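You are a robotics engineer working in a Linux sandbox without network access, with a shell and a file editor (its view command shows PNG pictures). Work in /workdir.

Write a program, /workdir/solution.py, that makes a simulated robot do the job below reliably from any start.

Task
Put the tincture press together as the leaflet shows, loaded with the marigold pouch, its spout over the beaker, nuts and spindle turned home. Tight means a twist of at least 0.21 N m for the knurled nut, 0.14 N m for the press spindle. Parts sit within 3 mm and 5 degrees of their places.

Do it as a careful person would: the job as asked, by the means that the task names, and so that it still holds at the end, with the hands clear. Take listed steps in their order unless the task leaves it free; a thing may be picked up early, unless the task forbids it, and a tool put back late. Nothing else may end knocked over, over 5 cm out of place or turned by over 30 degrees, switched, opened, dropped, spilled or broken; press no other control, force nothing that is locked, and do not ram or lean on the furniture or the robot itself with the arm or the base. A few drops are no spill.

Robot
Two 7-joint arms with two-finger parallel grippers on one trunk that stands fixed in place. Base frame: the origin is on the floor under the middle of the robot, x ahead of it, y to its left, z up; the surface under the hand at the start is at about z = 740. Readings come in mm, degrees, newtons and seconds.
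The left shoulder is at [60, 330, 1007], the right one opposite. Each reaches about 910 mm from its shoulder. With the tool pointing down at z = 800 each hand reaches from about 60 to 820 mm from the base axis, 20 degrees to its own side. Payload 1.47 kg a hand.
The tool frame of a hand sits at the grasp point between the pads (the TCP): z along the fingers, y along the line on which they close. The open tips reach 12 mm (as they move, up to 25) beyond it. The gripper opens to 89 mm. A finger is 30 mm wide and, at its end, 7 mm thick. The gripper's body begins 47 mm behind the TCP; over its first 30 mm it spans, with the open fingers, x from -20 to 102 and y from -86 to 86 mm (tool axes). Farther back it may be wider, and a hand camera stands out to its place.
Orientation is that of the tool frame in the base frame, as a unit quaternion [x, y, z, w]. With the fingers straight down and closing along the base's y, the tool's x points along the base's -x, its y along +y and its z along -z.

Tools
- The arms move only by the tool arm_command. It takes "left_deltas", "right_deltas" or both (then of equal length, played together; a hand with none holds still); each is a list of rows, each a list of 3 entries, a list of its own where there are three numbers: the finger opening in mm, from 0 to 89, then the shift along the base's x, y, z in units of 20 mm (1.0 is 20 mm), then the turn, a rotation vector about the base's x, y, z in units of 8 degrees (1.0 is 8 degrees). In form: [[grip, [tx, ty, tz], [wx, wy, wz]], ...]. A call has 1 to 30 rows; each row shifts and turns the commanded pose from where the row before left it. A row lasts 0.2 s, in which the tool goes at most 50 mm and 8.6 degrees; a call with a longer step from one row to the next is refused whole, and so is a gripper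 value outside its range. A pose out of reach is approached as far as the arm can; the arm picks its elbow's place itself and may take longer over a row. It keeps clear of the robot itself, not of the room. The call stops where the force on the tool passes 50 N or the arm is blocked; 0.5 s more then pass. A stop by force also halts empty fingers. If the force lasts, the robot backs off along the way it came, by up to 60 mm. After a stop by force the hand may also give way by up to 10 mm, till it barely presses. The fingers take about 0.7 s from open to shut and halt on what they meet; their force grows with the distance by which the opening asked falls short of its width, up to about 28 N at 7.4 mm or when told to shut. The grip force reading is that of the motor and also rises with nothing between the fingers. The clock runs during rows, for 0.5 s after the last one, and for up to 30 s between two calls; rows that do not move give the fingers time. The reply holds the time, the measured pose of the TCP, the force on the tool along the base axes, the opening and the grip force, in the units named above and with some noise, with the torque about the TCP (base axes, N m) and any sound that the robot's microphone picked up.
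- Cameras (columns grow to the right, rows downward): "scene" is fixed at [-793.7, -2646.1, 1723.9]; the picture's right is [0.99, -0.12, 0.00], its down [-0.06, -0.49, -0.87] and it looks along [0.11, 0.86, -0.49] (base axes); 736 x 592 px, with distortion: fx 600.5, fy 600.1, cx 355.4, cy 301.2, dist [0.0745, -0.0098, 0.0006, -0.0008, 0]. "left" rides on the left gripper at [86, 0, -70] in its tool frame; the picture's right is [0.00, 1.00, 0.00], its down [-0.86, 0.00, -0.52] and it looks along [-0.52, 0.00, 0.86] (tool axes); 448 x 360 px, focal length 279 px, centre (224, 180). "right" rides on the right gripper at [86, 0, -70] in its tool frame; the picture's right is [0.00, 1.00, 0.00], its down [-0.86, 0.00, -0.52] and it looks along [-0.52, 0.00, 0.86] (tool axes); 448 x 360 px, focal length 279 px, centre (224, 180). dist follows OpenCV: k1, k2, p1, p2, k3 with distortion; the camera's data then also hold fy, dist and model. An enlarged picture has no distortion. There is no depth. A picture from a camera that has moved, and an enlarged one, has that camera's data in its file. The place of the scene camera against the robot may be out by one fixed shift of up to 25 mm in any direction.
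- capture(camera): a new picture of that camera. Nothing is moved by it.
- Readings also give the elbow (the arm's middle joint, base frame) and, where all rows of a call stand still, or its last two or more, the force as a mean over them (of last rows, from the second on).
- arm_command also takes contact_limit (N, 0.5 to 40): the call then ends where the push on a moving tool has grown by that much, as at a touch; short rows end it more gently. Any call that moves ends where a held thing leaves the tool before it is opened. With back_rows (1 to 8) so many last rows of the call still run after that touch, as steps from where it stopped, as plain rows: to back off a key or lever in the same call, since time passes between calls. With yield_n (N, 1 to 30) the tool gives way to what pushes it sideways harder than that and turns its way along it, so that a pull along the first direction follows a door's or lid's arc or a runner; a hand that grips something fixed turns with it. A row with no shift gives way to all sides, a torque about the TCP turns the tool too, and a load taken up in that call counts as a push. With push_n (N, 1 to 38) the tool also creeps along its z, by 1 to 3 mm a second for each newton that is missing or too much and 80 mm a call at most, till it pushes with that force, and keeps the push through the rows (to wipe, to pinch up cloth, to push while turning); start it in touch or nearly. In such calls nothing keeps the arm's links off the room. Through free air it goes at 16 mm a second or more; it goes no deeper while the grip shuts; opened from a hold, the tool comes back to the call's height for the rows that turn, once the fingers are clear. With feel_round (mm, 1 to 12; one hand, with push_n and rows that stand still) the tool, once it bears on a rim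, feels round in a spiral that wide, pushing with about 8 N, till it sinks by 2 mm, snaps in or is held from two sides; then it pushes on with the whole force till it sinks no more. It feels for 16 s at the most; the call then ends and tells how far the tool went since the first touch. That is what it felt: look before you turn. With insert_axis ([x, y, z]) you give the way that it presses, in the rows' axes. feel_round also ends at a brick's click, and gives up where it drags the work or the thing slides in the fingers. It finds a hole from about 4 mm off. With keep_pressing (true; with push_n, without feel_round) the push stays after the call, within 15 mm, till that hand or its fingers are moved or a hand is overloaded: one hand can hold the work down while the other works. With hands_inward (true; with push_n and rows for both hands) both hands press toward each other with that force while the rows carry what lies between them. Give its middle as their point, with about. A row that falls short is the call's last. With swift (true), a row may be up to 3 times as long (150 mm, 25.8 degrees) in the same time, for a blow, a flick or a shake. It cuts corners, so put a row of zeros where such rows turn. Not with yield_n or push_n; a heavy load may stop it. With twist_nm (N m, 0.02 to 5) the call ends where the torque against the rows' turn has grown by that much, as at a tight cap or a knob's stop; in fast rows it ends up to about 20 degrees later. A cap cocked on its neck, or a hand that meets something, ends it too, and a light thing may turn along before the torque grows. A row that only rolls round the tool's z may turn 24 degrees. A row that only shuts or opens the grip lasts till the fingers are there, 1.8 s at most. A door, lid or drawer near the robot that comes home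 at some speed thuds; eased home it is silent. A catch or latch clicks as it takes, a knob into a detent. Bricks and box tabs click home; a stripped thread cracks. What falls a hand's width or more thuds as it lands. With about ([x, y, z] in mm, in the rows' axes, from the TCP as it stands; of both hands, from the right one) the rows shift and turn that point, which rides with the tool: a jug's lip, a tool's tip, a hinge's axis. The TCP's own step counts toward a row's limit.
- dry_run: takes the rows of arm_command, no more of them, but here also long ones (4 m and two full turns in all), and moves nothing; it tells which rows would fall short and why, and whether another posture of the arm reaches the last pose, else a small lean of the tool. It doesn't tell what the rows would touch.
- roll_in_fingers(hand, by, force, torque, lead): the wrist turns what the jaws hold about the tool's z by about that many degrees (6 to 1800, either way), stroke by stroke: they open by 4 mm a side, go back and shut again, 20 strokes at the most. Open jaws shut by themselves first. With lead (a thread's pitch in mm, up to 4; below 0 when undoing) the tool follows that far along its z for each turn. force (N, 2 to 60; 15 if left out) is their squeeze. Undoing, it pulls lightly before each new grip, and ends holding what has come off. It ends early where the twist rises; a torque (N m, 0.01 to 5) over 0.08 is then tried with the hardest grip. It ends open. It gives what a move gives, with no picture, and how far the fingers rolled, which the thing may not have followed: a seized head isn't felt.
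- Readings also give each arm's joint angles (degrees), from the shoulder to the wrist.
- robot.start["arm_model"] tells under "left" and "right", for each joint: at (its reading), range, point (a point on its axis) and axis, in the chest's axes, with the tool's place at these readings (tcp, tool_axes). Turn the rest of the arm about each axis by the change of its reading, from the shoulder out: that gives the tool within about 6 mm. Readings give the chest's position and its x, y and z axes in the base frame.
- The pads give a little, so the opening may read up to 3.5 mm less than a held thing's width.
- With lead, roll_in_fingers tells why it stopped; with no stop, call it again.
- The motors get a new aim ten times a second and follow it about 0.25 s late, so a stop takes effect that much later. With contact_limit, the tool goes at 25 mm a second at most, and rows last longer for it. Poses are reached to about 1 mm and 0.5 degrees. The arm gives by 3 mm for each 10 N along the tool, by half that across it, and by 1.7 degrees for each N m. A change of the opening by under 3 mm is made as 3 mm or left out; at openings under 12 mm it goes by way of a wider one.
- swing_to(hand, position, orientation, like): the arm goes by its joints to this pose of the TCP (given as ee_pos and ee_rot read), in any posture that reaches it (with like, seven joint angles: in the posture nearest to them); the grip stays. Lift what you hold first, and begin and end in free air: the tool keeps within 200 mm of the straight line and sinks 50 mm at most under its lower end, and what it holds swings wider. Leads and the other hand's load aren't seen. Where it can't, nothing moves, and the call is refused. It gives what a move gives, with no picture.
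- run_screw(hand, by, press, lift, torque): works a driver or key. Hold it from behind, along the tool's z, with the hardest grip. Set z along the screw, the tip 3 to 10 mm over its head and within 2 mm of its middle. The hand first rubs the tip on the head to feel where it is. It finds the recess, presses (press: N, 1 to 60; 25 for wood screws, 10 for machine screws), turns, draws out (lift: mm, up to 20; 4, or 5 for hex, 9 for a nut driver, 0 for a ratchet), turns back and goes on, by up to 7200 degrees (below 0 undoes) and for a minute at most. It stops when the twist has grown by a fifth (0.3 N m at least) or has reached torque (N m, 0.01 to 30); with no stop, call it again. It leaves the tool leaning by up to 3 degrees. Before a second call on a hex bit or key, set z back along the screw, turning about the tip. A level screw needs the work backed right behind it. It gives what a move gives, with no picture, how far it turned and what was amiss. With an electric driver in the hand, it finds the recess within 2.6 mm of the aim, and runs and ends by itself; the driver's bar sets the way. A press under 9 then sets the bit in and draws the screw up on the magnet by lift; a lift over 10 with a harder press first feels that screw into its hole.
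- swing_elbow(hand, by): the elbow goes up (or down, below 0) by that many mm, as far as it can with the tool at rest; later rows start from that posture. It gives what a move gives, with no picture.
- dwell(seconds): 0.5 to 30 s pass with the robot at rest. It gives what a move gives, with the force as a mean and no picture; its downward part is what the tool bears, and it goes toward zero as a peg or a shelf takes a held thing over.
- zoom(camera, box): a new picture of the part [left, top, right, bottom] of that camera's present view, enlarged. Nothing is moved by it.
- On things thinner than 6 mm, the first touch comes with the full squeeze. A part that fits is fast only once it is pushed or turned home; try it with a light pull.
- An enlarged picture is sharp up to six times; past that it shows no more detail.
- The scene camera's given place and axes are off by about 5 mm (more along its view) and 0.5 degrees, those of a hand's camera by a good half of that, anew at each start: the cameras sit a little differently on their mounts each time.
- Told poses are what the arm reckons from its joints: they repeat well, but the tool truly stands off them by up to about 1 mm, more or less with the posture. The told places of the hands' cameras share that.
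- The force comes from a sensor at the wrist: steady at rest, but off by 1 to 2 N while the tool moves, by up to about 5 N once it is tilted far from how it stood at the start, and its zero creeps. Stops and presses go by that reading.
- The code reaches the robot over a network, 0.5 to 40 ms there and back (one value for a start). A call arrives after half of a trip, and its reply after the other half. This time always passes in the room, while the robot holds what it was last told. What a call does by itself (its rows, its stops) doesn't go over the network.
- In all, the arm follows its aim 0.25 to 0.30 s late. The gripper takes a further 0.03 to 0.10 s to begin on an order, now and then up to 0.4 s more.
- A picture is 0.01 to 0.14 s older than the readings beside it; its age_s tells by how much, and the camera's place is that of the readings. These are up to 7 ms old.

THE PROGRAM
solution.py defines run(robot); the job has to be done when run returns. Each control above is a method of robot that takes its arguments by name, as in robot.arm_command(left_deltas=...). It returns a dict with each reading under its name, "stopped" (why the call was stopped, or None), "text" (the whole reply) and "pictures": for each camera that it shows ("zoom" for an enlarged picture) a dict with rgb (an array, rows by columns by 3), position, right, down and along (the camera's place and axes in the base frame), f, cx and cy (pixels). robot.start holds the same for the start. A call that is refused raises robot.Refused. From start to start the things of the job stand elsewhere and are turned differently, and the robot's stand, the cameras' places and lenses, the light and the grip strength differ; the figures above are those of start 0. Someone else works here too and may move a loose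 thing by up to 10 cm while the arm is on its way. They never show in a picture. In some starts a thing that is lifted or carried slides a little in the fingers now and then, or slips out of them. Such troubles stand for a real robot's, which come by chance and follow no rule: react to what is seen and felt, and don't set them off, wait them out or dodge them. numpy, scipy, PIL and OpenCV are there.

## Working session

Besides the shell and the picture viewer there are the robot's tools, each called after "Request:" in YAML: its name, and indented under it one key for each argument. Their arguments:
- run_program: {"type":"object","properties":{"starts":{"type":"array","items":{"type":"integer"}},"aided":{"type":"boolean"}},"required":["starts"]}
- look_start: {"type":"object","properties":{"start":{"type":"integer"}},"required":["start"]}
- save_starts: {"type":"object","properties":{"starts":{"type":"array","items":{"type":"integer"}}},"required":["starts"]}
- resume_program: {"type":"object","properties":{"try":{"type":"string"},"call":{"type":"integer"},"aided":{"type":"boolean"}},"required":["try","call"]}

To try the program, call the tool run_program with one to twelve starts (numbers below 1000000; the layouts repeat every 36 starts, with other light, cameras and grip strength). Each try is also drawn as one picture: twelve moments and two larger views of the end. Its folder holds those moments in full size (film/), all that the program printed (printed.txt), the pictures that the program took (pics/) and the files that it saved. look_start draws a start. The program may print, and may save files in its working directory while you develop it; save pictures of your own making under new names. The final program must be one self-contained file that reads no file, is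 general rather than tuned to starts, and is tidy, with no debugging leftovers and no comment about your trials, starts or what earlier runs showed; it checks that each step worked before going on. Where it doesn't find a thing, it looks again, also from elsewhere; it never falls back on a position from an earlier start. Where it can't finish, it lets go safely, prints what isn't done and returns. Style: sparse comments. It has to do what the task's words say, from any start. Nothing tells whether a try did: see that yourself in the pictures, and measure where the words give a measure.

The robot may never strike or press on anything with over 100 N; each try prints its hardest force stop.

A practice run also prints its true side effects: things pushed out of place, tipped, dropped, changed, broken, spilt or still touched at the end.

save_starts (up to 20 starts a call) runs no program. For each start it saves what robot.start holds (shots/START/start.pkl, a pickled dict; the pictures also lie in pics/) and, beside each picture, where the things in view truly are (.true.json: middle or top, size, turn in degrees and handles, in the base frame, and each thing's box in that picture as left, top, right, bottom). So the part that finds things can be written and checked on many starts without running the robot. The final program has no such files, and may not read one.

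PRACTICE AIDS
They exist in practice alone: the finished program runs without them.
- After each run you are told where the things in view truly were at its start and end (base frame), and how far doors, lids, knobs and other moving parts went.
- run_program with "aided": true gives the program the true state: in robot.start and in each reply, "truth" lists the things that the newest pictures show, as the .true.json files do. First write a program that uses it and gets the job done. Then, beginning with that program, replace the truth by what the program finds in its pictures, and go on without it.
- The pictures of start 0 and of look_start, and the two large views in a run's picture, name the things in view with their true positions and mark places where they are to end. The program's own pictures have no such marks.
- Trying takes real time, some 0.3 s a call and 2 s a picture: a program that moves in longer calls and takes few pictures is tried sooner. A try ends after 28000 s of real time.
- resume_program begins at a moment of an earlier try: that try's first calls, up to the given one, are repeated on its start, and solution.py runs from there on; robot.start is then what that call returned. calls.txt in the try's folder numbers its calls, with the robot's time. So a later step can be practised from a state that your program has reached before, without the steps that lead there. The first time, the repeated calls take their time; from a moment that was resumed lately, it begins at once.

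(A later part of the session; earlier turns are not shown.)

```bash
cd /workdir && cat src/e_arm.py src/f_plan.py src/g_bench.py
```

```text
# ---------------------------------------------------------------- the arms

REACH = 644  # from the shoulder to the wrist


class Arm:
    def __init__(self, robot, hand):
        self.robot, self.hand = robot, hand
        self.side = 1 if hand == "left" else -1
        self.shoulder = np.add(robot.start["chest position"], robot.start["arm_model"][hand]["point"][1])
        self.mount, self.table_tint = np.eye(4), np.zeros(2)
        self.opening, self.load, self.width, self.grasp, self.source = 89.0, None, None, None, None
        self.rest = tool_pose((340, 410 * self.side, 1130), 0, 20)
        self.read(robot.start)
        self.aim, self.free_force, self.free_torque = self.tool, self.force, self.torque
        first = robot.start["pictures"][hand]
        self.camera, self.focal = inverse(self.tool) @ told_camera(first), first["f"]
        self.frame = np.array(first["rgb"].shape[1::-1])

    def read(self, reply):
        self.tool = pose(reply[self.hand + "_ee_pos"], Rotation.from_quat(reply[self.hand + "_ee_rot"]).as_rotvec(degrees=True))
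        self.force = np.array(reply.get(self.hand + "_mean force", reply[self.hand + "_contact_force"]))
        self.torque = np.array(reply[self.hand + "_wrist_torque"])
        self.gap, self.joints, self.stopped = reply[self.hand + "_finger_gap"], reply[self.hand + "_joint angles"], reply["stopped"]
        if self.load:
            self.load.place = self.tool @ self.grasp

    def rows(self, poses):
        """The rows that lead through the poses, in the tenths of a mm that the arm counts in."""
        shifts = np.diff(np.round([T[:3, 3] for T in poses], 1), axis=0) / 20
        return [[self.opening, shift.tolist(), (turn_between(*pair) / 8).tolist()]
                for shift, pair in zip(shifts, itertools.pairwise(poses))]

    def play(self, poses, **options):
        """Commands these poses one after the other; False if the arm stopped on the way."""
        aims = [self.aim]
        for T in poses:
            last = aims[-1]
            shift, turn = (T - last)[:3, 3], turn_between(last, T)
            count = int(max(length(shift) / 48, length(turn) / 8.4)) + 1
            aims += [pose(k / count * shift) @ turned(last, k / count * turn, last[:3, 3]) for k in range(1, count + 1)]
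        rows = self.rows(aims)
        for first in range(0, len(rows), 30):
            self.read(self.robot.arm_command(**{self.hand + "_deltas": rows[first:first + 30]}, **options))
            if self.stopped:
                self.aim = self.tool
                if "row's line" in self.stopped:
                    way = unit((aims[-1] - aims[0])[:3, 3])
                    self.aim = pose(way * (way @ (self.tool - aims[0])[:3, 3])) @ aims[0]
                break
        else:
            self.aim = aims[-1]
        if self.load and not self.holds(self.width):
            part, self.load = self.load, None
            raise Lost(f"the {part.kind.name} slipped from the fingers")
        return not self.stopped

    def can_follow(self, poses):
        rows = self.rows([self.aim, *poses[::-1][::1 + len(poses) // 30][::-1]])
        reply = self.robot.dry_run(**{self.hand + "_deltas": rows})
        log("DRY", reply["text"]) if "fall short" in reply["text"] else None  # DEV
        return "fall short" not in reply["text"]

    def move(self, poses):
        """Goes through poses that should be free, and comes to rest."""
        arrived = self.play([*poses, poses[-1]])
        miss, twist = (self.tool - self.aim)[:3, 3], turn_between(self.aim, self.tool)
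        log("MISS", miss, twist) if length(miss) > 1.6 or length(twist) > 0.9 else None  # DEV
        # The tool moves in steps of 1 mm and 0.6 degrees; a miss of more than half a step means that the aim is off.
        self.aim = pose(miss - np.clip(miss, -0.6, 0.6)) @ turned(self.aim, twist - np.clip(twist, -0.35, 0.35), self.aim[:3, 3])
        if not arrived or length(miss) > 5:
            raise Trouble(f"the {self.hand} arm was stopped on its way")

    def settle(self, T, point):
        """Goes to T, and then by whole steps till this point of the tool frame is as near its place as it can be."""
        self.move([T])
        for _ in range(3):
            miss = apply(T, point) - apply(self.tool, point)
            self.move([pose(np.round(miss)) @ self.tool])
            if np.abs(apply(T, point) - apply(self.tool, point))[:2].max() < 0.65:
                return

    def probe(self, rise, limit, gently=(0, 0)):
        """Goes up or down till it feels limit newtons, at a creep over so many mm at the start and the end; True at a touch."""
        steps, distance = [0.0], abs(rise)
        while steps[-1] < distance:
            creep = steps[-1] < gently[0] or steps[-1] >= distance - gently[1]
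            steps.append(min(steps[-1] + 1, distance) if creep else min(steps[-1] + 4.5, distance - gently[1]))
        if distance < 0.5 or self.play([raised(self.aim, np.sign(rise) * step) for step in steps[1:]], contact_limit=limit):
            return False
        if "as much as was asked" not in self.stopped:
            raise Trouble(f"the {self.hand} arm was stopped on its way")
        return True

    def grip(self, opening):
        self.opening = float(np.clip(opening, 0, 89))
        self.play([self.aim])

    def tare(self):
        self.free_force, self.free_torque = self.force, self.torque

    def holds(self, width):
        return abs(self.gap - width) < 2.6

    def swing(self, T):
        """Goes to T by the joints, into the plain elbow-up posture."""
        like = [-20, -50, 8, 140, 10, 60, -10]
        orientation = Rotation.from_matrix(T[:3, :3]).as_quat().tolist()
        self.read(self.robot.swing_to(hand=self.hand, position=T[:3, 3].tolist(), orientation=orientation, like=like))
        self.aim = self.tool

    def coordinates(self, T):
        """Position, yaw, tilt and roll, with the yaw counted on from the arm's own bearing as the wrist does."""
        (yaw, tilt, roll), out = tool_angles(T), bearing(T[:3, 3] - self.shoulder)
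        return np.array([*T[:3, 3], out + wrap(yaw - out), tilt, roll])

    def posture(self, tools):
        """For each pose the room left to the joints' limits (about in mm, below 0 out of reach), the wrist and the elbow."""
        tcp, z = tools[:, :3, 3], tools[:, :3, 2]
        out = unit((tcp - 247 * z - self.shoulder) * (1, 1, 0))
        forearm = out
        for _ in range(4):
            bend = unit(forearm - z * (forearm * z).sum(1)[:, None])
            bend *= np.sign((bend * np.cross(np.cross(out, UP), z)).sum(1))[:, None]
            wrist = tcp - 247 * z - 76 * bend
            far = length(wrist - self.shoulder)
            line = (wrist - self.shoulder) / far[:, None]
            under = unit(line * line[:, 2:] - UP)
            corner = np.arccos(np.clip((far ** 2 + 351.2 ** 2 - 297.7 ** 2) / (2 * 351.2 * far), -1, 1))[:, None]
            forearm = np.cos(corner + 0.222) * line + np.sin(corner + 0.222) * under
        elbow = wrist - 351.2 * (np.cos(corner) * line + np.sin(corner) * under)
        pitch = np.degrees(np.arctan2((forearm * bend).sum(1), (forearm * z).sum(1)))
        roll = np.degrees(np.arccos(np.clip((bend * tools[:, :3, 0]).sum(1), -1, 1)))
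        room = np.min([REACH - far, far - 205, 3 * (pitch - 16), 3 * (160 - roll)], 0)
        return room, wrist, elbow

    def within_reach(self, tools):
        """The poses, drawn in toward the shoulder where they are too far out."""
        for _ in range(4):
            out = self.posture(tools)[1] - self.shoulder
            tools = pose(-unit(out * (1, 1, 0)) * np.maximum(length(out) - REACH + 5, 0)[:, None]) @ tools
        return tools

    def capture(self):
        return Picture(self.robot.capture(camera=self.hand)["pictures"][self.hand], self)

    def zoom(self, box):
        return Picture(self.robot.zoom(camera=self.hand, box=[float(v) for v in box])["pictures"]["zoom"], self)

    def close_up(self, points):
        """An enlarged picture that holds these points."""
        local = apply(inverse(self.tool @ self.camera @ self.mount), points)
        pixels = self.frame / 2 + self.focal * local[:, :2] / np.maximum(local[:, 2:], 20)
        low, high = np.clip([pixels.min(0), pixels.max(0)], 0, self.frame)
        size = self.frame * np.clip(((high - low + 10) / self.frame).max(), 1 / 6, 1)
        corner = np.clip((low + high - size) / 2, 0, self.frame - size)
        return self.zoom([*corner, *(corner + size)]) if size[0] < self.frame[0] else self.capture()

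    def overview(self):
        """The whole view at twice the size, pieced together from four enlarged quarters brought to one exposure."""
        whole = self.capture()
        width, height = self.frame // 2
        corners = [(u, v) for v in (0, height) for u in (0, width)]
        quarters = [self.zoom([u, v, u + width, v + height]).rgb for u, v in corners]
        gains = [whole.rgb[v:v + height, u:u + width].mean() / rgb.mean() for (u, v), rgb in zip(corners, quarters)]
        quarters = [(rgb * gain / max(gains)).astype(np.uint8) for rgb, gain in zip(quarters, gains)]
        whole.rgb = np.vstack([np.hstack(quarters[:2]), np.hstack(quarters[2:])])
        whole.f, whole.centre = 2 * whole.f, 2 * whole.centre + 0.5
        return whole


# ---------------------------------------------------------------- room to move

def gaps(balls, prisms, give=0.0):
    """The distance from each ball (x, y, z, radius) to each upright prism, whose top is taken lower by give."""
    x, y, yaw, half_x, half_y, radius, bore, top = prisms.T.astype(np.float32)
    balls = balls.astype(np.float32)[..., None]
    dx, dy = balls[..., 0, :] - x, balls[..., 1, :] - y
    cos, sin = np.cos(np.radians(yaw)), np.sin(np.radians(yaw))
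    across = np.hypot(np.maximum(abs(dx * cos + dy * sin) - half_x, 0), np.maximum(abs(dy * cos - dx * sin) - half_y, 0))
    across = np.maximum(np.maximum(across - radius, bore - across), 0)
    return np.hypot(across, np.maximum(balls[..., 2, :] - top + give, 0)) - balls[..., 3, :]


def as_balls(points):
    return np.column_stack([points, np.zeros(len(points))])


def block(x0, x1, y0, y1, top):
    return [(x0 + x1) / 2, (y0 + y1) / 2, 0, abs(x1 - x0) / 2, abs(y1 - y0) / 2, 0, 0, top]


def clearance(arm, tools, balls, prisms, give=0.0):
    """For each pose and each prism near by, the least distance from the balls that the tool carries and from the forearm."""
    _, wrist, elbow = arm.posture(tools)
    links = wrist[:, None] + np.array([0, 0.25, 0.5])[:, None] * (elbow - wrist)[:, None]
    centres = np.concatenate([apply(tools, balls[:, :3]), links], 1)
    radii = np.broadcast_to(np.append(balls[:, 3], [60, 55, 55])[:, None], (*centres.shape[:2], 1))
    balls = np.concatenate([centres, radii], -1)
    near = gaps(balls[:, ::5].reshape(-1, 4), prisms).min(0) < 120
    near[0] = True
    return np.vstack([gaps(batch, prisms[near], give).min(1) for batch in np.array_split(balls, 1 + len(tools) // 40)])


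def route(arm, goal, prisms):
    """Poses that lead up, across and down to the goal, as low as the prisms allow."""
    balls = gripper_balls(max(arm.gap, arm.opening))
    if arm.load:
        balls = np.vstack([balls, as_balls(apply(arm.grasp, arm.load.shape.underside()))])
    start, end = arm.coordinates(arm.aim), arm.coordinates(goal)
    for height in np.arange(min(start[2], end[2]), 1220, 20):
        corners = np.array([start, start, end, end])
        corners[1:3, 2] = np.maximum(corners[1:3, 2], height)
        legs = [np.linspace(a, b, 1 + int(np.ceil(max(length((b - a)[:3]) / 44, length((b - a)[3:]) / 7.8))))
                for a, b in itertools.pairwise(corners)]
        path, across = np.vstack(legs), np.repeat([False, True, False], [len(leg) for leg in legs])
        tools = arm.within_reach(tool_pose(path[:, :3], *path[:, 3:].T))
        drawn_in = length(tools[:, :3, 3] - path[:, :3]) > 3
        free = clearance(arm, tools, balls, prisms).min(1)
        aloft = apply(tools[across], balls[:, :3])[..., 2].min() > TABLE + 80
        if aloft and free[across].min() > 18 and (free[drawn_in] > 8).all() and arm.posture(tools)[0].min() > -3:
            return list(tools[np.append(length(np.diff(path, axis=0)) > 0.01, True)])
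    raise Trouble(f"the {arm.hand} arm has no free way")


# ---------------------------------------------------------------- choosing a hold

Grip = collections.namedtuple("Grip", "width holds costs")
PLAY = 16  # by which the fingers are wider than a part when they come down round it
TILTS = (-20, -10, 0, 5, 10, 15, 20, 25, 30, 36, 42)


def pinch(width, low, ways, tilts=TILTS, gain=4):
    """The poses of the tool, in a part's frame, that hold it about the axis of each way (a pose and its cost)."""
    holds, costs = [], []
    for tilt in tilts:
        # The pads' lower corner stays at the height low, and the axis crosses their end up to gain higher.
        inset = np.clip(gain / np.tan(np.radians(max(abs(tilt), 1))), gain + 1, 15) * (1 if tilt >= 0 else -1)
        hold = tool_pose((-inset, 0, low), 0, tilt) @ pose((15 * np.sign(inset), 0, -finger_reach(width)))
        holds += [way @ hold for way, _ in ways]
        costs += [cost + (tilt / 10) ** 2 * (2 if tilt < 0 else 1) for _, cost in ways]
    return Grip(width, np.array(holds), np.array(costs))


@functools.cache
def grips_of(kind):
    """The ways to grip a kind; only the first is sure enough to mount it."""
    if kind is PAN:
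        ways = [(spin(angle) @ pose((50.8, 0, 0)) @ spin(turn), 0) for angle in (0, 25, 50, 130, 150, -150, -130, -50, -25) for turn in (90, -90)]
        grip = pinch(kind.width, kind.low, ways, (-10, -5, 0, 5, 10, 15))
        return [grip._replace(costs=grip.costs + [abs(tool_angles(hold)[1]) for hold in grip.holds])]
    if kind is BAR:
        sides = [(pose((0, along, 0)) @ spin(90), abs(along) / 3) for along in (0, -25, 25)]
        return [pinch(kind.width, kind.low, sides), pinch(23.7, 17.3, [(spin(angle), 20) for angle in range(0, 180, 20)], gain=1.5)]
    return [pinch(kind.width, kind.low, [(np.eye(4), 0)])]


def likenesses(kind):
    """The turns that leave a part of this kind as it was."""
    return spin(np.arange(0, 360, kind.period or 10))


def strain(arm, tools, gap, prisms, rise):
    """What each of these poses costs for being near things or near the end of the reach, also when raised by rise."""
    flat = tools.reshape(-1, 4, 4)
    room = np.minimum(arm.posture(flat)[0], arm.posture(raised(flat, rise))[0])
    turn = wrap(yaw_of(flat) - bearing(flat[:, :3, 3] - arm.shoulder))
    able = (room > 6) & (np.abs(turn) < 150) & (arm.side * flat[:, 1, 3] > -260)
    cost = np.full(len(flat), np.inf)
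    if able.any():
        free = np.maximum(clearance(arm, flat[able], gripper_balls(gap), prisms, 4), 0.1)
        cramped = np.where(free.min(1) > 3.5, (300 / free ** 2).sum(1), np.inf)
        cost[able] = cramped + 150 / (room[able] + 5) + (turn[able] / 80) ** 2
    return cost.reshape(tools.shape[:-2])


class Station:
    """A place where a part is taken or left, with the strain of each arm, hold and turn of the part there."""

    def __init__(self, arms, kind, grip, place, prisms, play=PLAY, rise=None):
        self.arms, self.grip, self.places = arms, grip, place @ likenesses(kind)
        tools = self.places @ grip.holds[:, None]
        self.costs = np.array([strain(arm, tools, grip.width + play, prisms, rise or kind.lift) for arm in arms])


Carry = collections.namedtuple("Carry", "cost arm width hold source target")


def best_carry(source, target):
    """The cheapest way to bring a part from one station to another."""
    total = source.costs.min(2) + target.costs.min(2) + source.grip.costs
    arm, hold = best = np.unravel_index(total.argmin(), total.shape)
    ends = [end.places[end.costs[best].argmin()] for end in (source, target)]
    return Carry(total[best], source.arms[arm], source.grip.width, source.grip.holds[hold], *ends)


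def best_stroke(arms, part, prisms):
    """The arm, the starting pose and the clockwise sweep with which a threaded part is turned best."""
    _, holds, costs = grips_of(part.kind)[0]
    tools = pose(part.at) @ spin(np.arange(360, 0, -10)) @ holds[:, None]
    first = worst = np.array([strain(arm, tools, part.kind.width + 10, prisms, 35) for arm in arms]) + costs[:, None]
    totals = []
    for steps in range(1, 22):
        worst = np.maximum(worst, np.roll(first, -steps, 2))
        totals.append(worst + 400 / steps)
    steps, arm, *start = np.unravel_index(np.argmin(totals), np.shape(totals))
    if np.isinf(np.min(totals)):
        raise Trouble(f"no arm can turn the {part.kind.name}")
    return arms[arm], tools[tuple(start)], 10 * (steps + 1)


# ---------------------------------------------------------------- the bench

class Bench:
    """What is known of the things on the table, and how the arms get about among them."""

    def __init__(self, robot):
        self.robot = robot
        self.arms = [Arm(robot, hand) for hand in ("left", "right")]
        self.press, self.loose = [], []
        self.fixtures = np.array([block(-100, 110, -280, 280, 1080)])
        self.free_table = np.zeros((0, 4))
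        self.surveys = 0

    def parts(self, but=None):
        return [part for part in self.press + self.loose if part is not but]

    def prisms(self, but=None):
        return np.vstack([self.fixtures, *(part.shape.prisms(part.place) for part in self.parts(but))])

    def missing(self):
        wanted = collections.Counter(step.kind for step in LEAFLET)
        wanted.subtract(part.kind for part in self.parts() + [arm.load for arm in self.arms if arm.load])
        return list(wanted.elements())

    def travel(self, arm, goal):
        path = route(arm, goal, self.prisms())
        if not arm.can_follow(path):
            arm.move(route(arm, tool_pose((*arm.aim[:2, 3], 1130), *tool_angles(arm.aim)), self.prisms()))
            arm.swing(arm.rest)
            path = route(arm, goal, self.prisms())
            if not arm.can_follow(path):
                raise Trouble(f"the {arm.hand} arm can't get there")
        arm.move(path)

    def park(self, arm):
        if length((arm.aim - arm.rest)[:3, 3]) > 5:
            self.travel(arm, arm.rest)
        if abs(arm.joints[2]) > 25:
            arm.swing(arm.rest)

    def go(self, arm, goal, afresh=False):
        """Brings one hand to the goal with the other out of the way; afresh, it first undoes a twisted posture."""
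        for other in self.arms:
            if other is not arm or (afresh and abs(arm.joints[2]) > 25):
                self.park(other)
        self.travel(arm, goal)

    def overviews(self):
        """Pictures of the whole table, from somewhat different places each time."""
        shift = 45 * heading(120 * self.surveys) * (self.surveys > 0)
        self.surveys += 1
        pictures = []
        for arm in self.arms:
            for x, y in ((410, 130), (690, 130), (690, 390), (410, 390)):
                self.go(arm, tool_pose(shift + (x, y * arm.side, 1130), 0, 31))
                pictures.append(arm.overview())
            arm.table_tint = table_tint(pictures[-4:])
        return pictures

    def finger_views(self, arm):
        views = []
        for gap, boxes in ((15, [(114, 183, 334, 360)]), (45, [(114, 183, 334, 360)]), (89, [(0, 206, 192, 360), (256, 206, 448, 360)])):
            arm.grip(gap)
            views += [arm.zoom(box) for box in boxes]
        return views

    def press_views(self, arm):
        """Close pictures of the base and its rods from above, with the hand turned two ways."""
        base, views = self.press[0], []
        out = bearing(base.at - arm.shoulder)
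        for yaw in (out - 60, out + 60):
            self.go(arm, tool_pose(base.at + 380 * UP - 38 * heading(yaw) - 20 * heading(out), yaw, 31))
            views.append(arm.close_up(apply(base.place, grid((-120, 56), (-104, 104), [14]))))
            views += [arm.close_up(apply(rod.place, grid((-12, 12), (-12, 12), (170, 212)))) for rod in self.press[1:]]
        return views

    def get_ready(self):
        """Calibrates the hand cameras, finds the press and its parts, and maps what else is in the way."""
        fingers = {}
        for arm in self.arms:
            arm.move([raised(arm.aim, max(0, 1100 - arm.aim[2, 3]))])
            arm.swing(arm.rest)
        for arm in self.arms:
            arm.move([tool_pose((410, 390 * arm.side, 1130), 0, 31)])
            fingers[arm] = self.finger_views(arm)
            calibrate(arm, fingers[arm])
        while not self.press:
            if self.surveys == 3:
                raise Trouble("the press base was not found")
            pictures = self.overviews()
            self.press = take_stock([BASE], pictures, [])
        self.press += [Part(ROD, self.press[0].place @ pose((*at, 0))) for at in RODS]
        for arm in self.arms[::-1]:
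            views = self.press_views(arm)
            search(self.press, views, [], flat_changes(6, 1, span(3, 1)), 1.0)
            agree = calibrate(arm, fingers[arm], self.press, views)
            log("calibrated", arm.hand, agree, vec(arm.mount), self.press[0].at, yaw_of(self.press[0].place))  # DEV
        self.survey(pictures)
        self.map_room(pictures)

    def survey(self, pictures=None):
        self.loose = []
        for _ in range(3):
            self.loose += take_stock(self.missing(), pictures or self.overviews(), self.parts())
            log("SURVEY missing", [kind.name for kind in self.missing()], "odd", odd_things())  # DEV
            if not self.missing():
                return
            pictures = None

    def map_room(self, pictures):
        """Adds the rack, the things behind the press and the side walls to the fixtures, and notes where the table is."""
        racks = [part.kind.rack.prisms(pose(part.at)) for part in self.loose if part.kind.rack]
        self.fixtures = np.vstack([self.fixtures, *racks])
        cells = plane(NEAR_CORNER, FAR_CORNER, TABLE, 5)
        bare = bare_table(cells, pictures)
        room = 5 * ndimage.distance_transform_edt(ndimage.binary_fill_holes(bare))
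        self.free_table = np.dstack([cells, room])[::8, ::8].reshape(-1, 4)
        strange = ~bare & (cells[..., 0] > self.press[0].at[0] + 60)
        strange[strange] = gaps(as_balls(cells[strange]), self.prisms()).min(1) > 15
        strange = ndimage.binary_opening(strange, np.ones((5, 5)))
        xs = np.where(strange, cells[..., 0], FAR_CORNER[0]).min(0)
        fronts, ys = np.minimum.reduceat(xs, np.arange(0, len(xs), 6)), cells[0, ::6, 1]
        # A long straight front is the leaflet's, which leans back; anything else may rise sheer.
        runs = np.cumsum(np.abs(np.diff(fronts, prepend=0)) > 12)
        leans = np.bincount(runs)[runs] > 8
        blocks = [block(front + back, front + 300, y - 5, y + 30, TABLE + height)
                  for front, y, leaning in zip(fronts, ys, leans)
                  for back, height in (((0, 50), (25, 120), (60, 200), (100, 290)) if leaning else ((0, 150), (60, 290)))]
        for side in (1, -1):
            y = side * max(540, *(side * part.at[1] + 160 for part in self.parts()))
            blocks.append(block(300, 1200, y, y + side * 100, 1000))
        self.fixtures = np.vstack([self.fixtures, blocks])
```

```bash
cd /workdir && cat src/h_job.py
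```

```text
# ---------------------------------------------------------------- the job

HOVER = 65


def stood_back(tool):
    """The pose from which the camera looks nearly straight down on what was under the fingers."""
    return pose(-50 * heading(yaw_of(tool))) @ tool


class Thread:
    """A threaded part on its way home: where its axis is felt, how far it has to go and how hard it turns."""

    def __init__(self, step, part, home):
        self.step, self.part, self.pivot = step, part, np.array([*part.at[:2], home])
        self.to_go = self.length = step.sink / step.pitch * 360
        self.twists, self.passes, self.best = [], 0, 0.0

    def place(self, angle, ahead=0):
        """The part's pose, turned clockwise by angle, once it has gone on by so many more degrees."""
        return pose(self.pivot + max(self.to_go - ahead, 0) * self.step.pitch / 360 * UP, -angle * UP)

    def done(self):
        # The pads slip over a knurl, and each slow pass draws it up a little more; the margin asked shrinks with them.
        return self.best > self.step.tight * max(1.3 - 0.04 * self.passes, 1) or self.passes > 24

    def feel(self, twist):
        self.twists.append(twist)
        self.best = max(self.best, np.mean(self.twists[-4:]))
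        if sum(twist < 0.1 for twist in self.twists) > 9 or len(self.twists) > 90:
            self.passes += max(self.twists) > 0.15
            self.twists = []

    def stroke(self, arm, sweep):
        """Turns the gripped part clockwise, giving way to side forces and creeping wherever the twist rises."""
        hold, first = inverse(self.place(0)) @ arm.aim, yaw_of(arm.aim)
        angle, slack = 0.0, np.zeros(3)
        for _ in range(600):
            push = arm.force - arm.free_force
            twist = (arm.torque - arm.free_torque + np.cross(arm.tool[:3, 3] - self.pivot, push) / 1000)[2]
            log("  turn", self.to_go, angle, push, round(twist, 3), self.best, self.passes, arm.gap, self.pivot[:2], arm.tool[2, 3], bool(arm.stopped))  # DEV
            if self.twists:
                self.feel(twist)
            else:
                ahead, across = heading(yaw_of(arm.aim)), heading(yaw_of(arm.aim) + 90)
                self.pivot += 0.08 * (push @ across) * across
                slack += apply(spin(angle), 0.08 * (push @ ahead) * ahead)
            rate, rows = (0.6, 1) if self.twists else (8, 9) if self.to_go > 200 else (1.2, 30)
            steps = [step for step in rate * np.arange(1, rows + 1) if angle + step < sweep + 0.1]
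            if self.done() or not steps:
                break
            poses = [self.place(angle + step, step) @ pose(slack) @ hold for step in steps]
            if self.twists:
                arm.play(poses * 3)
            elif not arm.play(poses, twist_nm=0.1):
                self.twists = [0.0] * 4
            gone = wrap(first - angle - yaw_of(arm.aim))
            self.to_go, angle = self.to_go - gone, angle + gone
        self.twists, self.part.place = [], self.place(0)
        arm.grip(self.step.kind.width + 10)


class Job(Bench):
    thread = None

    def onto(self, step):
        return next(part for part in self.press if part.kind is step.onto)

    def seat(self, step):
        return self.onto(step).place @ pose(step.seat)

    def rise(self, step):
        """How far above its seat a part is brought in."""
        return max(step.depth + 25, TABLE + ROD_TOP + 20 - self.seat(step)[2, 3])

    def guides(self, step):
        """The parts that lead the step's part to its seat."""
        if step.onto is not BASE or step.kind is BEAKER:
            return [self.onto(step)]
        return [rod for rod in self.press[1:3] if length((rod.place - self.seat(step))[:2, 3]) < 100]

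    def plan(self, step):
        """The part to take and how to carry it to its seat, or to a place from which it can be carried there."""
        kind, grips, options = step.kind, grips_of(step.kind), []
        for part in [part for part in self.loose if part.kind is kind]:
            prisms = self.prisms(but=part)
            sources = [Station(self.arms, kind, grip, part.place, prisms) for grip in grips]
            target = Station(self.arms, kind, grips[0], self.seat(step), prisms, 9, self.rise(step))
            carry = best_carry(sources[0], target)
            options.append((carry.cost, part, carry, True))
            for place in self.free_places(part) if carry.cost > 120 and not kind.rack else []:
                between = [Station(self.arms, kind, grip, place, prisms) for grip in grips]
                carry = min(map(best_carry, sources, between), key=lambda carry: carry.cost)
                options.append((carry.cost + best_carry(between[0], target).cost + 40, part, carry, False))
        if not options:
            raise Lost(f"no {kind.name} was found")
        cost, part, carry, direct = min(options, key=lambda option: option[0])
        log("PLAN", kind.name, "direct" if direct else "RELAY", cost, carry.arm.hand, carry.width, tool_angles(carry.source @ carry.hold), tool_angles(carry.target @ carry.hold), carry.source[:3, 3], carry.target[:3, 3])  # DEV
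        if np.isinf(cost):
            raise Trouble(f"no arm can bring the {kind.name} to its place")
        return part, carry, direct

    def free_places(self, part):
        """Places on the bare table where the part could stand, not far from its way to the press."""
        prisms, underside = self.prisms(but=part), part.shape.underside()
        spots = self.free_table[self.free_table[:, 3] > length(underside[:, :2]).max() + 15, :3]
        spots = spots[np.argsort(length(spots - (part.at + self.press[0].at) / 2 + (100, 0, 0)))]
        places = (pose(spots)[:, None] @ spin(np.arange(0, part.kind.period or 1, 45))).reshape(-1, 4, 4)
        free = (place for place in places if gaps(as_balls(apply(place, underside)), prisms).min() > 25)
        return list(itertools.islice(free, 0, 240, 3))

    def follow_press(self, pictures):
        """Makes sure that the press still stands where it did; returns the little by which the pictures shift it."""
        frame = [Part(part.kind, part.place) for part in self.press[:3]]
        score = locate(frame, pictures, self.press[3:] + self.loose)
        log("frame", score, vec(inverse(self.press[0].place) @ frame[0].place)); keep(pictures[0], "frame", frame + self.press[3:])  # DEV
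        if score < 0.2:
            raise Lost("the press is not where it was")
        return frame[0].place @ inverse(self.press[0].place)

    def measure_seat(self, step, carry):
        """Goes through the carry's last stretch with the hand empty; returns the seat as that hand sees it."""
        arm, guides, radius = carry.arm, self.guides(step), max(step.kind.radius + 6, 16)
        over, entry = raised(carry.target, self.rise(step)) @ carry.hold, raised(self.seat(step), step.depth)
        turn, marks = inverse(self.seat(step)) @ carry.target, [apply(entry, grid((-radius, radius), (-radius, radius), (-20, 10)))]
        stands = [stood_back(over)]
        if len(guides) > 1:
            marks = [apply(rod.place, grid((-12, 12), (-12, 12), (ROD_TOP - 20, ROD_TOP + 10))) for rod in guides]
            stands = [stood_back(pose((rod.at - over[:3, 3]) * (1, 1, 0)) @ over) for rod in guides]
        wholes, pictures = [], []
        for stand in stands:
            self.go(arm, stand, afresh=not pictures)
            arm.grip(step.kind.width + 9)
            wholes.append(arm.capture())
            pictures += [arm.close_up(mark) for mark in marks]
        shift = self.follow_press(wholes + pictures)
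        for part in self.press:
            part.place = shift @ part.place
        self.go(arm, raised(self.seat(step) @ turn, step.depth + 25) @ carry.hold)
        pictures += [arm.close_up(mark) for mark in marks]
        seen, others = [Part(guide.kind, guide.place) for guide in guides], [part for part in self.parts() if part not in guides]
        score = min(locate([part], pictures, others, sag=1) for part in seen)
        before, after = (np.array([part.at for part in parts]) for parts in (guides, seen))
        swing = wrap(bearing(after[-1] - after[0]) - bearing(before[-1] - before[0]))
        seat = pose((after - before).mean(0)) @ self.seat(step) @ spin(swing) @ turn
        if step.onto is HEAD:
            seat = seen[0].place @ turn
        log("seat", score, vec(inverse(self.seat(step)) @ seat @ inverse(turn)), seat[:3, 3], length(after[-1] - after[0]), off(seen[0])); [keep(p, "seat", seen + others) for p in pictures]  # DEV
        if score < 0.2:
            raise Lost(f"the seat of the {step.kind.name} is not where it was")
        return seat

    def take(self, part, carry):
        """Grips the part and lifts it; False if it stands so far off that the hold should be chosen anew."""
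        arm, hold, kind, others = carry.arm, carry.hold, part.kind, self.parts(but=part)
        part.place, planned = carry.source, carry.source[:3, 3]
        self.go(arm, raised(part.place @ hold, HOVER), afresh=True)
        arm.grip(carry.width + PLAY)
        pictures = [arm.close_up(part.outline(12))]
        score = locate([part], pictures, others, 9)
        log("hover", kind.name, score, part.at - planned, off(part)); keep(pictures[0], "hover", part)  # DEV
        if score < 0.3:
            raise Lost(f"the {kind.name} is not where it was")
        if length(part.at - planned) > 7:
            return False
        arm.move([raised(part.place @ hold, 45)])
        if arm.probe(-45, 3.5, (0, 3)):
            if arm.tool[2, 3] > (part.place @ hold)[2, 3] + 2:
                raise Lost(f"something is in the way at the {kind.name}")
            arm.move([raised(arm.aim, 1)])
        pictures.append(arm.close_up(part.outline(5)))
        seen = Part(kind, part.place)
        score = locate([seen], pictures[1:], others, 3)
        log("low", score, seen.at - part.at, off(seen)); keep(pictures[1], "low", seen)  # DEV
        if score < 0.25 or length(seen.at - part.at) > 3:
            raise Lost(f"the {kind.name} is not where it was")
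        refine([part], pictures, others, (1, 1, 1, 0, 0, bool(kind.period)), (1.5, 1, 0.6, 0.5))
        arm.grip(kind.squeeze)
        grasp = inverse(hold)
        grasp[::2, 3] = apply(inverse(arm.tool), part.at)[::2]
        log("grip", arm.gap, self.robot.last[arm.hand + "_grasp_force"], arm.force, "grasp", (grasp - inverse(hold))[:3, 3], "y", apply(inverse(arm.tool), part.at)[1] - grasp[1, 3])  # DEV
        if not arm.holds(carry.width):
            arm.grip(carry.width + PLAY)
            raise Lost(f"the fingers missed the {kind.name}")
        self.loose.remove(part)
        arm.load, arm.width, arm.grasp, arm.source = part, carry.width, grasp, part.place
        if arm.probe(kind.lift, 12):
            raise Trouble(f"the {kind.name} is stuck")
        self.check_load(arm)
        return True

    def check_load(self, arm):
        if locate_load(arm, [arm.close_up(arm.load.outline(8))]) < 0.25:
            raise Trouble(f"the {arm.load.kind.name} sits askew in the fingers")

    def let_go(self, arm):
        part, arm.load = arm.load, None
        arm.grip(arm.width + (15 if part.kind is PAN else 9))
        return part

    def set_down(self, arm, place):
        """Stands the load on the table or in its rack."""
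        kind = arm.load.kind
        self.go(arm, raised(place, kind.lift) @ inverse(arm.grasp))
        locate_load(arm, [arm.close_up(arm.load.outline(8))])
        if kind.rack:
            self.insert(arm, place, kind.rack.prisms(place)[:, -1].max() - place[2, 3])
        else:
            arm.move([raised(place, 25) @ inverse(arm.grasp)])
            arm.probe(-31, 3, (0, 12))
        part = self.let_go(arm)
        part.place = place
        self.loose.append(part)
        arm.move([raised(arm.aim, 45)])

    def mount(self, arm, step, seat):
        """Carries the load to the press and brings it down on its seat."""
        def over_seat(height):
            return raised(seat, height) @ inverse(arm.grasp)

        self.go(arm, stood_back(over_seat(self.rise(step))))
        self.follow_press([arm.capture()])
        self.check_load(arm)
        self.go(arm, over_seat(self.rise(step)))
        if self.rise(step) > step.depth + 25:
            if arm.probe(step.depth + 25 - self.rise(step), 5):
                raise Trouble(f"something is in the way of the {step.kind.name}")
            self.check_load(arm)
        self.insert(arm, seat, step.depth)

    def insert(self, arm, seat, depth):
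        """Brings the load down on the seat; where it stands on a rim or jams, it tries again a little to the side."""
        taps = sorted((tap for tap in grid(span(3, 1), span(3, 1)) if tap.sum() % 2 == 0), key=length)
        for tap in taps[:13]:
            arm.settle(pose((*tap, depth + 5)) @ seat @ inverse(arm.grasp), apply(arm.grasp, (0, 0, 0)))
            arm.tare()
            log("  entry", tap, vec(inverse(raised(seat, depth + 5)) @ arm.load.place), off(arm.load))  # DEV
            if self.lower(arm, seat, depth):
                return
            if arm.probe(seat[2, 3] + depth + 15 - arm.load.at[2], 12):
                break
            self.check_load(arm)
        raise Trouble(f"the {arm.load.kind.name} did not go down to its seat")

    def lower(self, arm, seat, depth):
        """Lowers the load, giving way where it rubs; False if it does not reach the seat."""
        def height():
            return arm.load.at[2] - seat[2, 3]

        limit, given, stalls = 3.0, np.zeros(3), 0
        for _ in range(16):
            before = height()
            arm.probe(-height() - 3, limit, (max(height() - depth + 4, 2), 7))
            log("  down", height(), arm.force - arm.free_force, (arm.load.at - seat[:3, 3])[:2])  # DEV
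            if height() < min(4, depth / 2):
                return True
            stalls, on_rim = (stalls + 1) * (before - height() < 2), height() > depth - 2.5
            arm.play([raised(arm.aim, -1)] * 3)
            push = arm.force - arm.free_force
            log("  stall", height(), push, arm.torque - arm.free_torque)  # DEV
            if stalls > 3:
                break
            if length(push[:2]) > max(1.2, 0.5 * push[2]) and length(given) < 3:
                way = np.round(unit(push * (1, 1, 0)))
                given += way
                arm.play([pose(way + UP) @ arm.aim] * 2)
            elif push[2] > 0.6 and on_rim:
                break
            elif push[2] > 0.6:
                limit = min(limit + 1.5, 9)
                arm.play([raised(arm.aim, 2)] * 2)
        return False

    def leave(self, arm, step, seat):
        """Opens, rises and checks that the part sits where it should, if need be from a second side."""
        part, home, pictures = self.let_go(arm), raised(seat, -step.sink), []
        arm.move(list(arm.within_reach(np.array([raised(arm.aim, height) for height in (30, HOVER)]))))
        for stand in (None, stood_back(raised(arm.aim, 40))):
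            if stand is not None:
                self.go(arm, stand)
            part.place = home
            pictures.append(arm.close_up(part.outline(8)))
            score = locate([part], pictures, self.parts(), 3, len(pictures) - 1)
            log("LEFT", part.kind.name, score, vec(inverse(home) @ part.place), off(part)); keep(pictures[-1], "left", [part, *self.press])  # DEV
            if score > 0.3 and length(part.at - home[:3, 3]) < 4.5:
                return self.press.append(part)
        raise Lost(f"the {part.kind.name} does not sit in its place")

    def fit(self, step):
        """Puts the step's part in its place; a threaded one stays in the hand."""
        if step.onto is HEAD:
            self.find_head()
        for _ in range(6):
            part, carry, direct = self.plan(step)
            seat = self.measure_seat(step, carry) if direct else None
            if not self.take(part, carry):
                continue
            if direct:
                self.mount(carry.arm, step, seat)
                return None if step.pitch else self.leave(carry.arm, step, seat)
            self.set_down(carry.arm, carry.target)
        raise Trouble(f"the {step.kind.name} could not be taken")

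    def start_thread(self, arm, step):
        """Gives the part that has just been set on its thread a first turn before letting go of it."""
        part, arm.load = arm.load, None
        self.thread = Thread(step, part, self.seat(step)[2, 3] - step.sink)
        tools = np.array([turned(arm.aim, -angle * UP, part.at) for angle in range(10, 190, 10)])
        free = np.isfinite(strain(arm, tools, part.kind.width + 10, self.prisms(), 35))
        self.press.append(part)
        self.thread.stroke(arm, 10 * np.argmin([*free, False]))
        arm.move([raised(arm.aim, 35)])

    def screw(self, step):
        """Turns the part that was fitted last clockwise, stroke by stroke, till it is tight."""
        for arm in self.arms:
            if arm.load:
                self.start_thread(arm, step)
        thread, part, kind = self.thread, self.press[-1], step.kind
        arm, start, sweep = best_stroke(self.arms, Part(kind, pose(thread.pivot)), self.prisms(but=part))
        hold = pose(-thread.pivot) @ start
        self.go(arm, raised(thread.place(0) @ hold, 35), afresh=True)
        arm.grip(kind.width + 10)
        seen, pictures = Part(kind, thread.place(0)), [arm.close_up(part.outline(12))]
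        score, first = locate([seen], pictures, self.parts(but=part), 6), 0
        lean = seen.at - thread.place(0)[:3, 3]
        log("SCREW", arm.hand, tool_angles(start), sweep, score, lean, off(seen)); keep(pictures[0], "screw", [seen, *self.press[:-1]])  # DEV
        if score < 0.25:
            raise Trouble(f"the {kind.name} does not sit on its thread")
        if length(lean) < 3.5:
            thread.pivot += lean
        else:
            # Fingers that close along the lean set it upright.
            first = min(range(0, sweep, 10), key=lambda angle: abs(lean @ heading(yaw_of(start) - angle)))
            arm.grip(kind.width + 20)
        self.go(arm, raised(thread.place(first) @ hold, 30))
        if arm.probe(-30, 4):
            raise Trouble(f"the fingers can't get round the {kind.name}")
        for _ in range(120):
            arm.tare()
            arm.grip(0)
            if not arm.holds(kind.width):
                raise Trouble(f"the fingers missed the {kind.name}")
            thread.stroke(arm, sweep - first)
            if thread.done():
                log("TIGHT", kind.name, thread.best, thread.passes, thread.to_go)  # DEV
                return arm.move([raised(arm.aim, 35)])
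            if thread.to_go < -600 and not thread.passes:
                thread.to_go = thread.length
                break
            back, first = (yaw_of(start) - yaw_of(arm.aim) + 30) % 360 - 30, 0
            arm.move([thread.place(angle) @ hold for angle in np.linspace(back, 0, 2 + int(abs(back) / 8.3))[1:]])
        raise Trouble(f"the {kind.name} does not get tight")

    def find_head(self):
        """Measures how the square on top of the spindle is turned."""
        self.press = [part for part in self.press if part.kind is not HEAD]
        spindle = next(part for part in self.press if part.kind is SPINDLE)
        head, arm, pictures = Part(HEAD, raised(spindle.place, 99)), min(self.arms, key=lambda arm: arm.aim[2, 3]), []
        out = bearing(head.at - arm.shoulder)
        for yaw in (out - 70, out + 70):
            self.go(arm, tool_pose(head.at + 75 * UP - 25 * heading(yaw), yaw, 15))
            pictures.append(arm.close_up(head.outline(12)))
        locate([spindle], pictures, self.parts(), sag=1)
        head.place = raised(spindle.place, 99)
        face(head, pictures, 0.4)
        refine([head], pictures, self.parts(), (0.3, 0.3, 0.3, 0, 0, 3), (0.8, 0.5, 0.4))
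        log("HEAD", rating([head], pictures, self.parts()), yaw_of(head.place), off(spindle)); [keep(p, "head", [spindle, head]) for p in pictures]  # DEV
        self.press.append(head)

    def withdraw(self, arm):
        """Frees a hand: it rises slowly till it is clear, and puts back what it holds."""
        if not arm.load:
            arm.grip(max(arm.opening, arm.gap + 8 * (arm.opening < arm.gap - 1)))
        lowest = arm.load.at[2] if arm.load else arm.tool[2, 3] - 25
        at_press = length((arm.tool[:3, 3] - self.press[0].at)[:2]) < 130
        if arm.probe(max(0, (TABLE + ROD_TOP + 20 if at_press else TABLE + 60) - lowest), 12) and arm.load:
            self.loose.append(self.let_go(arm))
            return self.withdraw(arm)
        if arm.load:
            self.set_down(arm, arm.source)

    def persist(self, action, step):
        """Does the action; after trouble it frees the hands, looks anew if need be, and begins again."""
        trouble = None
        for _ in range(6):
            try:
                if trouble:
                    for arm in self.arms:
                        self.withdraw(arm)
                    if isinstance(trouble, Lost):
                        self.survey()
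                return action(step)
            except (Trouble, self.robot.Refused) as new:
                log("TROUBLE", repr(new), [a.tool[:3, 3] for a in self.arms], truth_of(step.kind))  # DEV
                trouble = new
        raise trouble
```

```bash
cd /workdir; ls; ls tries 2>/dev/null | tail -30; cat dev/L.sh; cat dev/exp2.py
```

```text
__pycache__
dev
pics
runs
shots
solution.py
src
start0
#!/bin/bash
# L.sh RUN FROMCALL TOCALL [grep pattern]
sed -E 's/ +/ /g; s/ rt[0-9]+//; s/\[ /[/g; s/ \]/]/g' /workdir/runs/$1/log.txt | awk -v a=$2 -v b=$3 '{n=substr($1,2)+0; if (n>=a && n<=b) print}' | grep -E "${4:-.}" | cut -c1-${W:-150}
LOG=open('log.txt','w')
_p=print
def print(*a): _p(*a,file=LOG,flush=True)
def tip(g): return 12+55*np.cos(np.arcsin((35.465-(88.9-g)/2)/55))-42.04
def hd(a): return np.array([np.cos(np.radians(a)),np.sin(np.radians(a))])
AX=np.array([508.,70])
def pick(b,h,xy,ztip,w,yaw,op=None,top=1040):
    op=op or min(89,w+25); q=ori(yaw,0)
    b.sw(h,[*xy,1040],q); b.move(h,[*xy,ztip+tip(w)+30],q,grip=op); b.fine(h,[*xy,ztip+tip(w)],q,2)
    b.rows(h,[(op,Z,Z)]*3,'tare')
    b.grip[h]=0; b.rows(h,[(0,Z,Z)],'close'); b.rows(h,[(0,Z,Z)]*3,'still')
    b.move(h,[*xy,top],q); b.rows(h,[(0,Z,Z)]*3,'lifted'); keep(b,h,None,f'p{b.n}_held'); b.n+=1
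def descend(b,h,dz,lim=4,step=2,**kw):
    while dz>0:
        n=int(min(30,np.ceil(dz/step))); r=b.rows(h,[(b.grip[h],[0,0,-step],Z)]*n,'down',contact_limit=lim,**kw); dz-=n*step
        if r['stopped']: break
    b.rows(h,[(b.grip[h],Z,Z)]*3,'still')
def place(b,h,xy,z0,dz,yaw,op,top=1040,step=2):
    q=ori(yaw,0); b.move(h,[*xy,top],q); b.move(h,[*xy,z0],q); b.fine(h,[*xy,z0],q,2); keep(b,h,None,f'p{b.n}_hover'); b.n+=1
    descend(b,h,dz,step=step); keep(b,h,None,f'p{b.n}_down'); b.n+=1
    if op:
        b.grip[h]=op; b.rows(h,[(op,Z,Z)],'open'); b.move(h,[*xy,1060]); keep(b,h,None,f'p{b.n}_after'); b.n+=1
def park(b,h):
    sg=1 if h=='left' else -1
    b.sw(h,[350,450*sg,1080],ori(20*sg,0))
def truth(b,h,name,xy):
    r=b.r.capture(camera=h); L=[t for t in r.get('truth',[]) if name in t['name']]
    L.sort(key=lambda t:np.hypot(*(np.array(t['centre'][:2])-xy)))
    print('truth',name,[(t['centre'],t['yaw'],t['tilt'],t['foot_top_z']) for t in L]); return L[0] if L else None
def pick(b,h,name,xy,ztip,w,yaw,op=None,top=1040,tilt=0,off=lambda t:0):
    op=op or min(89,w+25); q=ori(yaw,tilt); zt=q.apply([0,0,tip(w)]); xy=np.array(xy,float)
    b.sw(h,[*xy,1040],q); b.move(h,np.r_[xy,ztip+60]-zt,q,grip=op)
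    t=truth(b,h,name,xy); xy=np.array(t['centre'][:2])+off(t)
    b.move(h,np.r_[xy,ztip+5]-zt,q); b.fine(h,np.r_[xy,ztip]-zt,q,2)
    b.grip[h]=0; b.rows(h,[(0,Z,Z)],'close'); b.rows(h,[(0,Z,Z)]*3,'still')
    b.move(h,np.r_[xy-zt[:2],top],q); b.rows(h,[(0,Z,Z)]*3,'lifted'); keep(b,h,None,f'p{b.n}_held'); b.n+=1
    truth(b,h,name,xy)
    return -zt[:2]
def place(b,h,xy,z0,dz,yaw,op,top=1040,step=2,tilt=0,w=18):
    q=ori(yaw,tilt); xy=xy-q.apply([0,0,tip(w)])[:2]; b.move(h,[*xy,top],q); b.move(h,[*xy,z0],q); b.fine(h,[*xy,z0],q,2); keep(b,h,None,f'p{b.n}_hover'); b.n+=1
    descend(b,h,dz,step=step); keep(b,h,None,f'p{b.n}_down'); b.n+=1
    if op:
        b.grip[h]=op; b.rows(h,[(op,Z,Z)],'open'); b.move(h,[*xy,1040]); keep(b,h,None,f'p{b.n}_after'); b.n+=1
```

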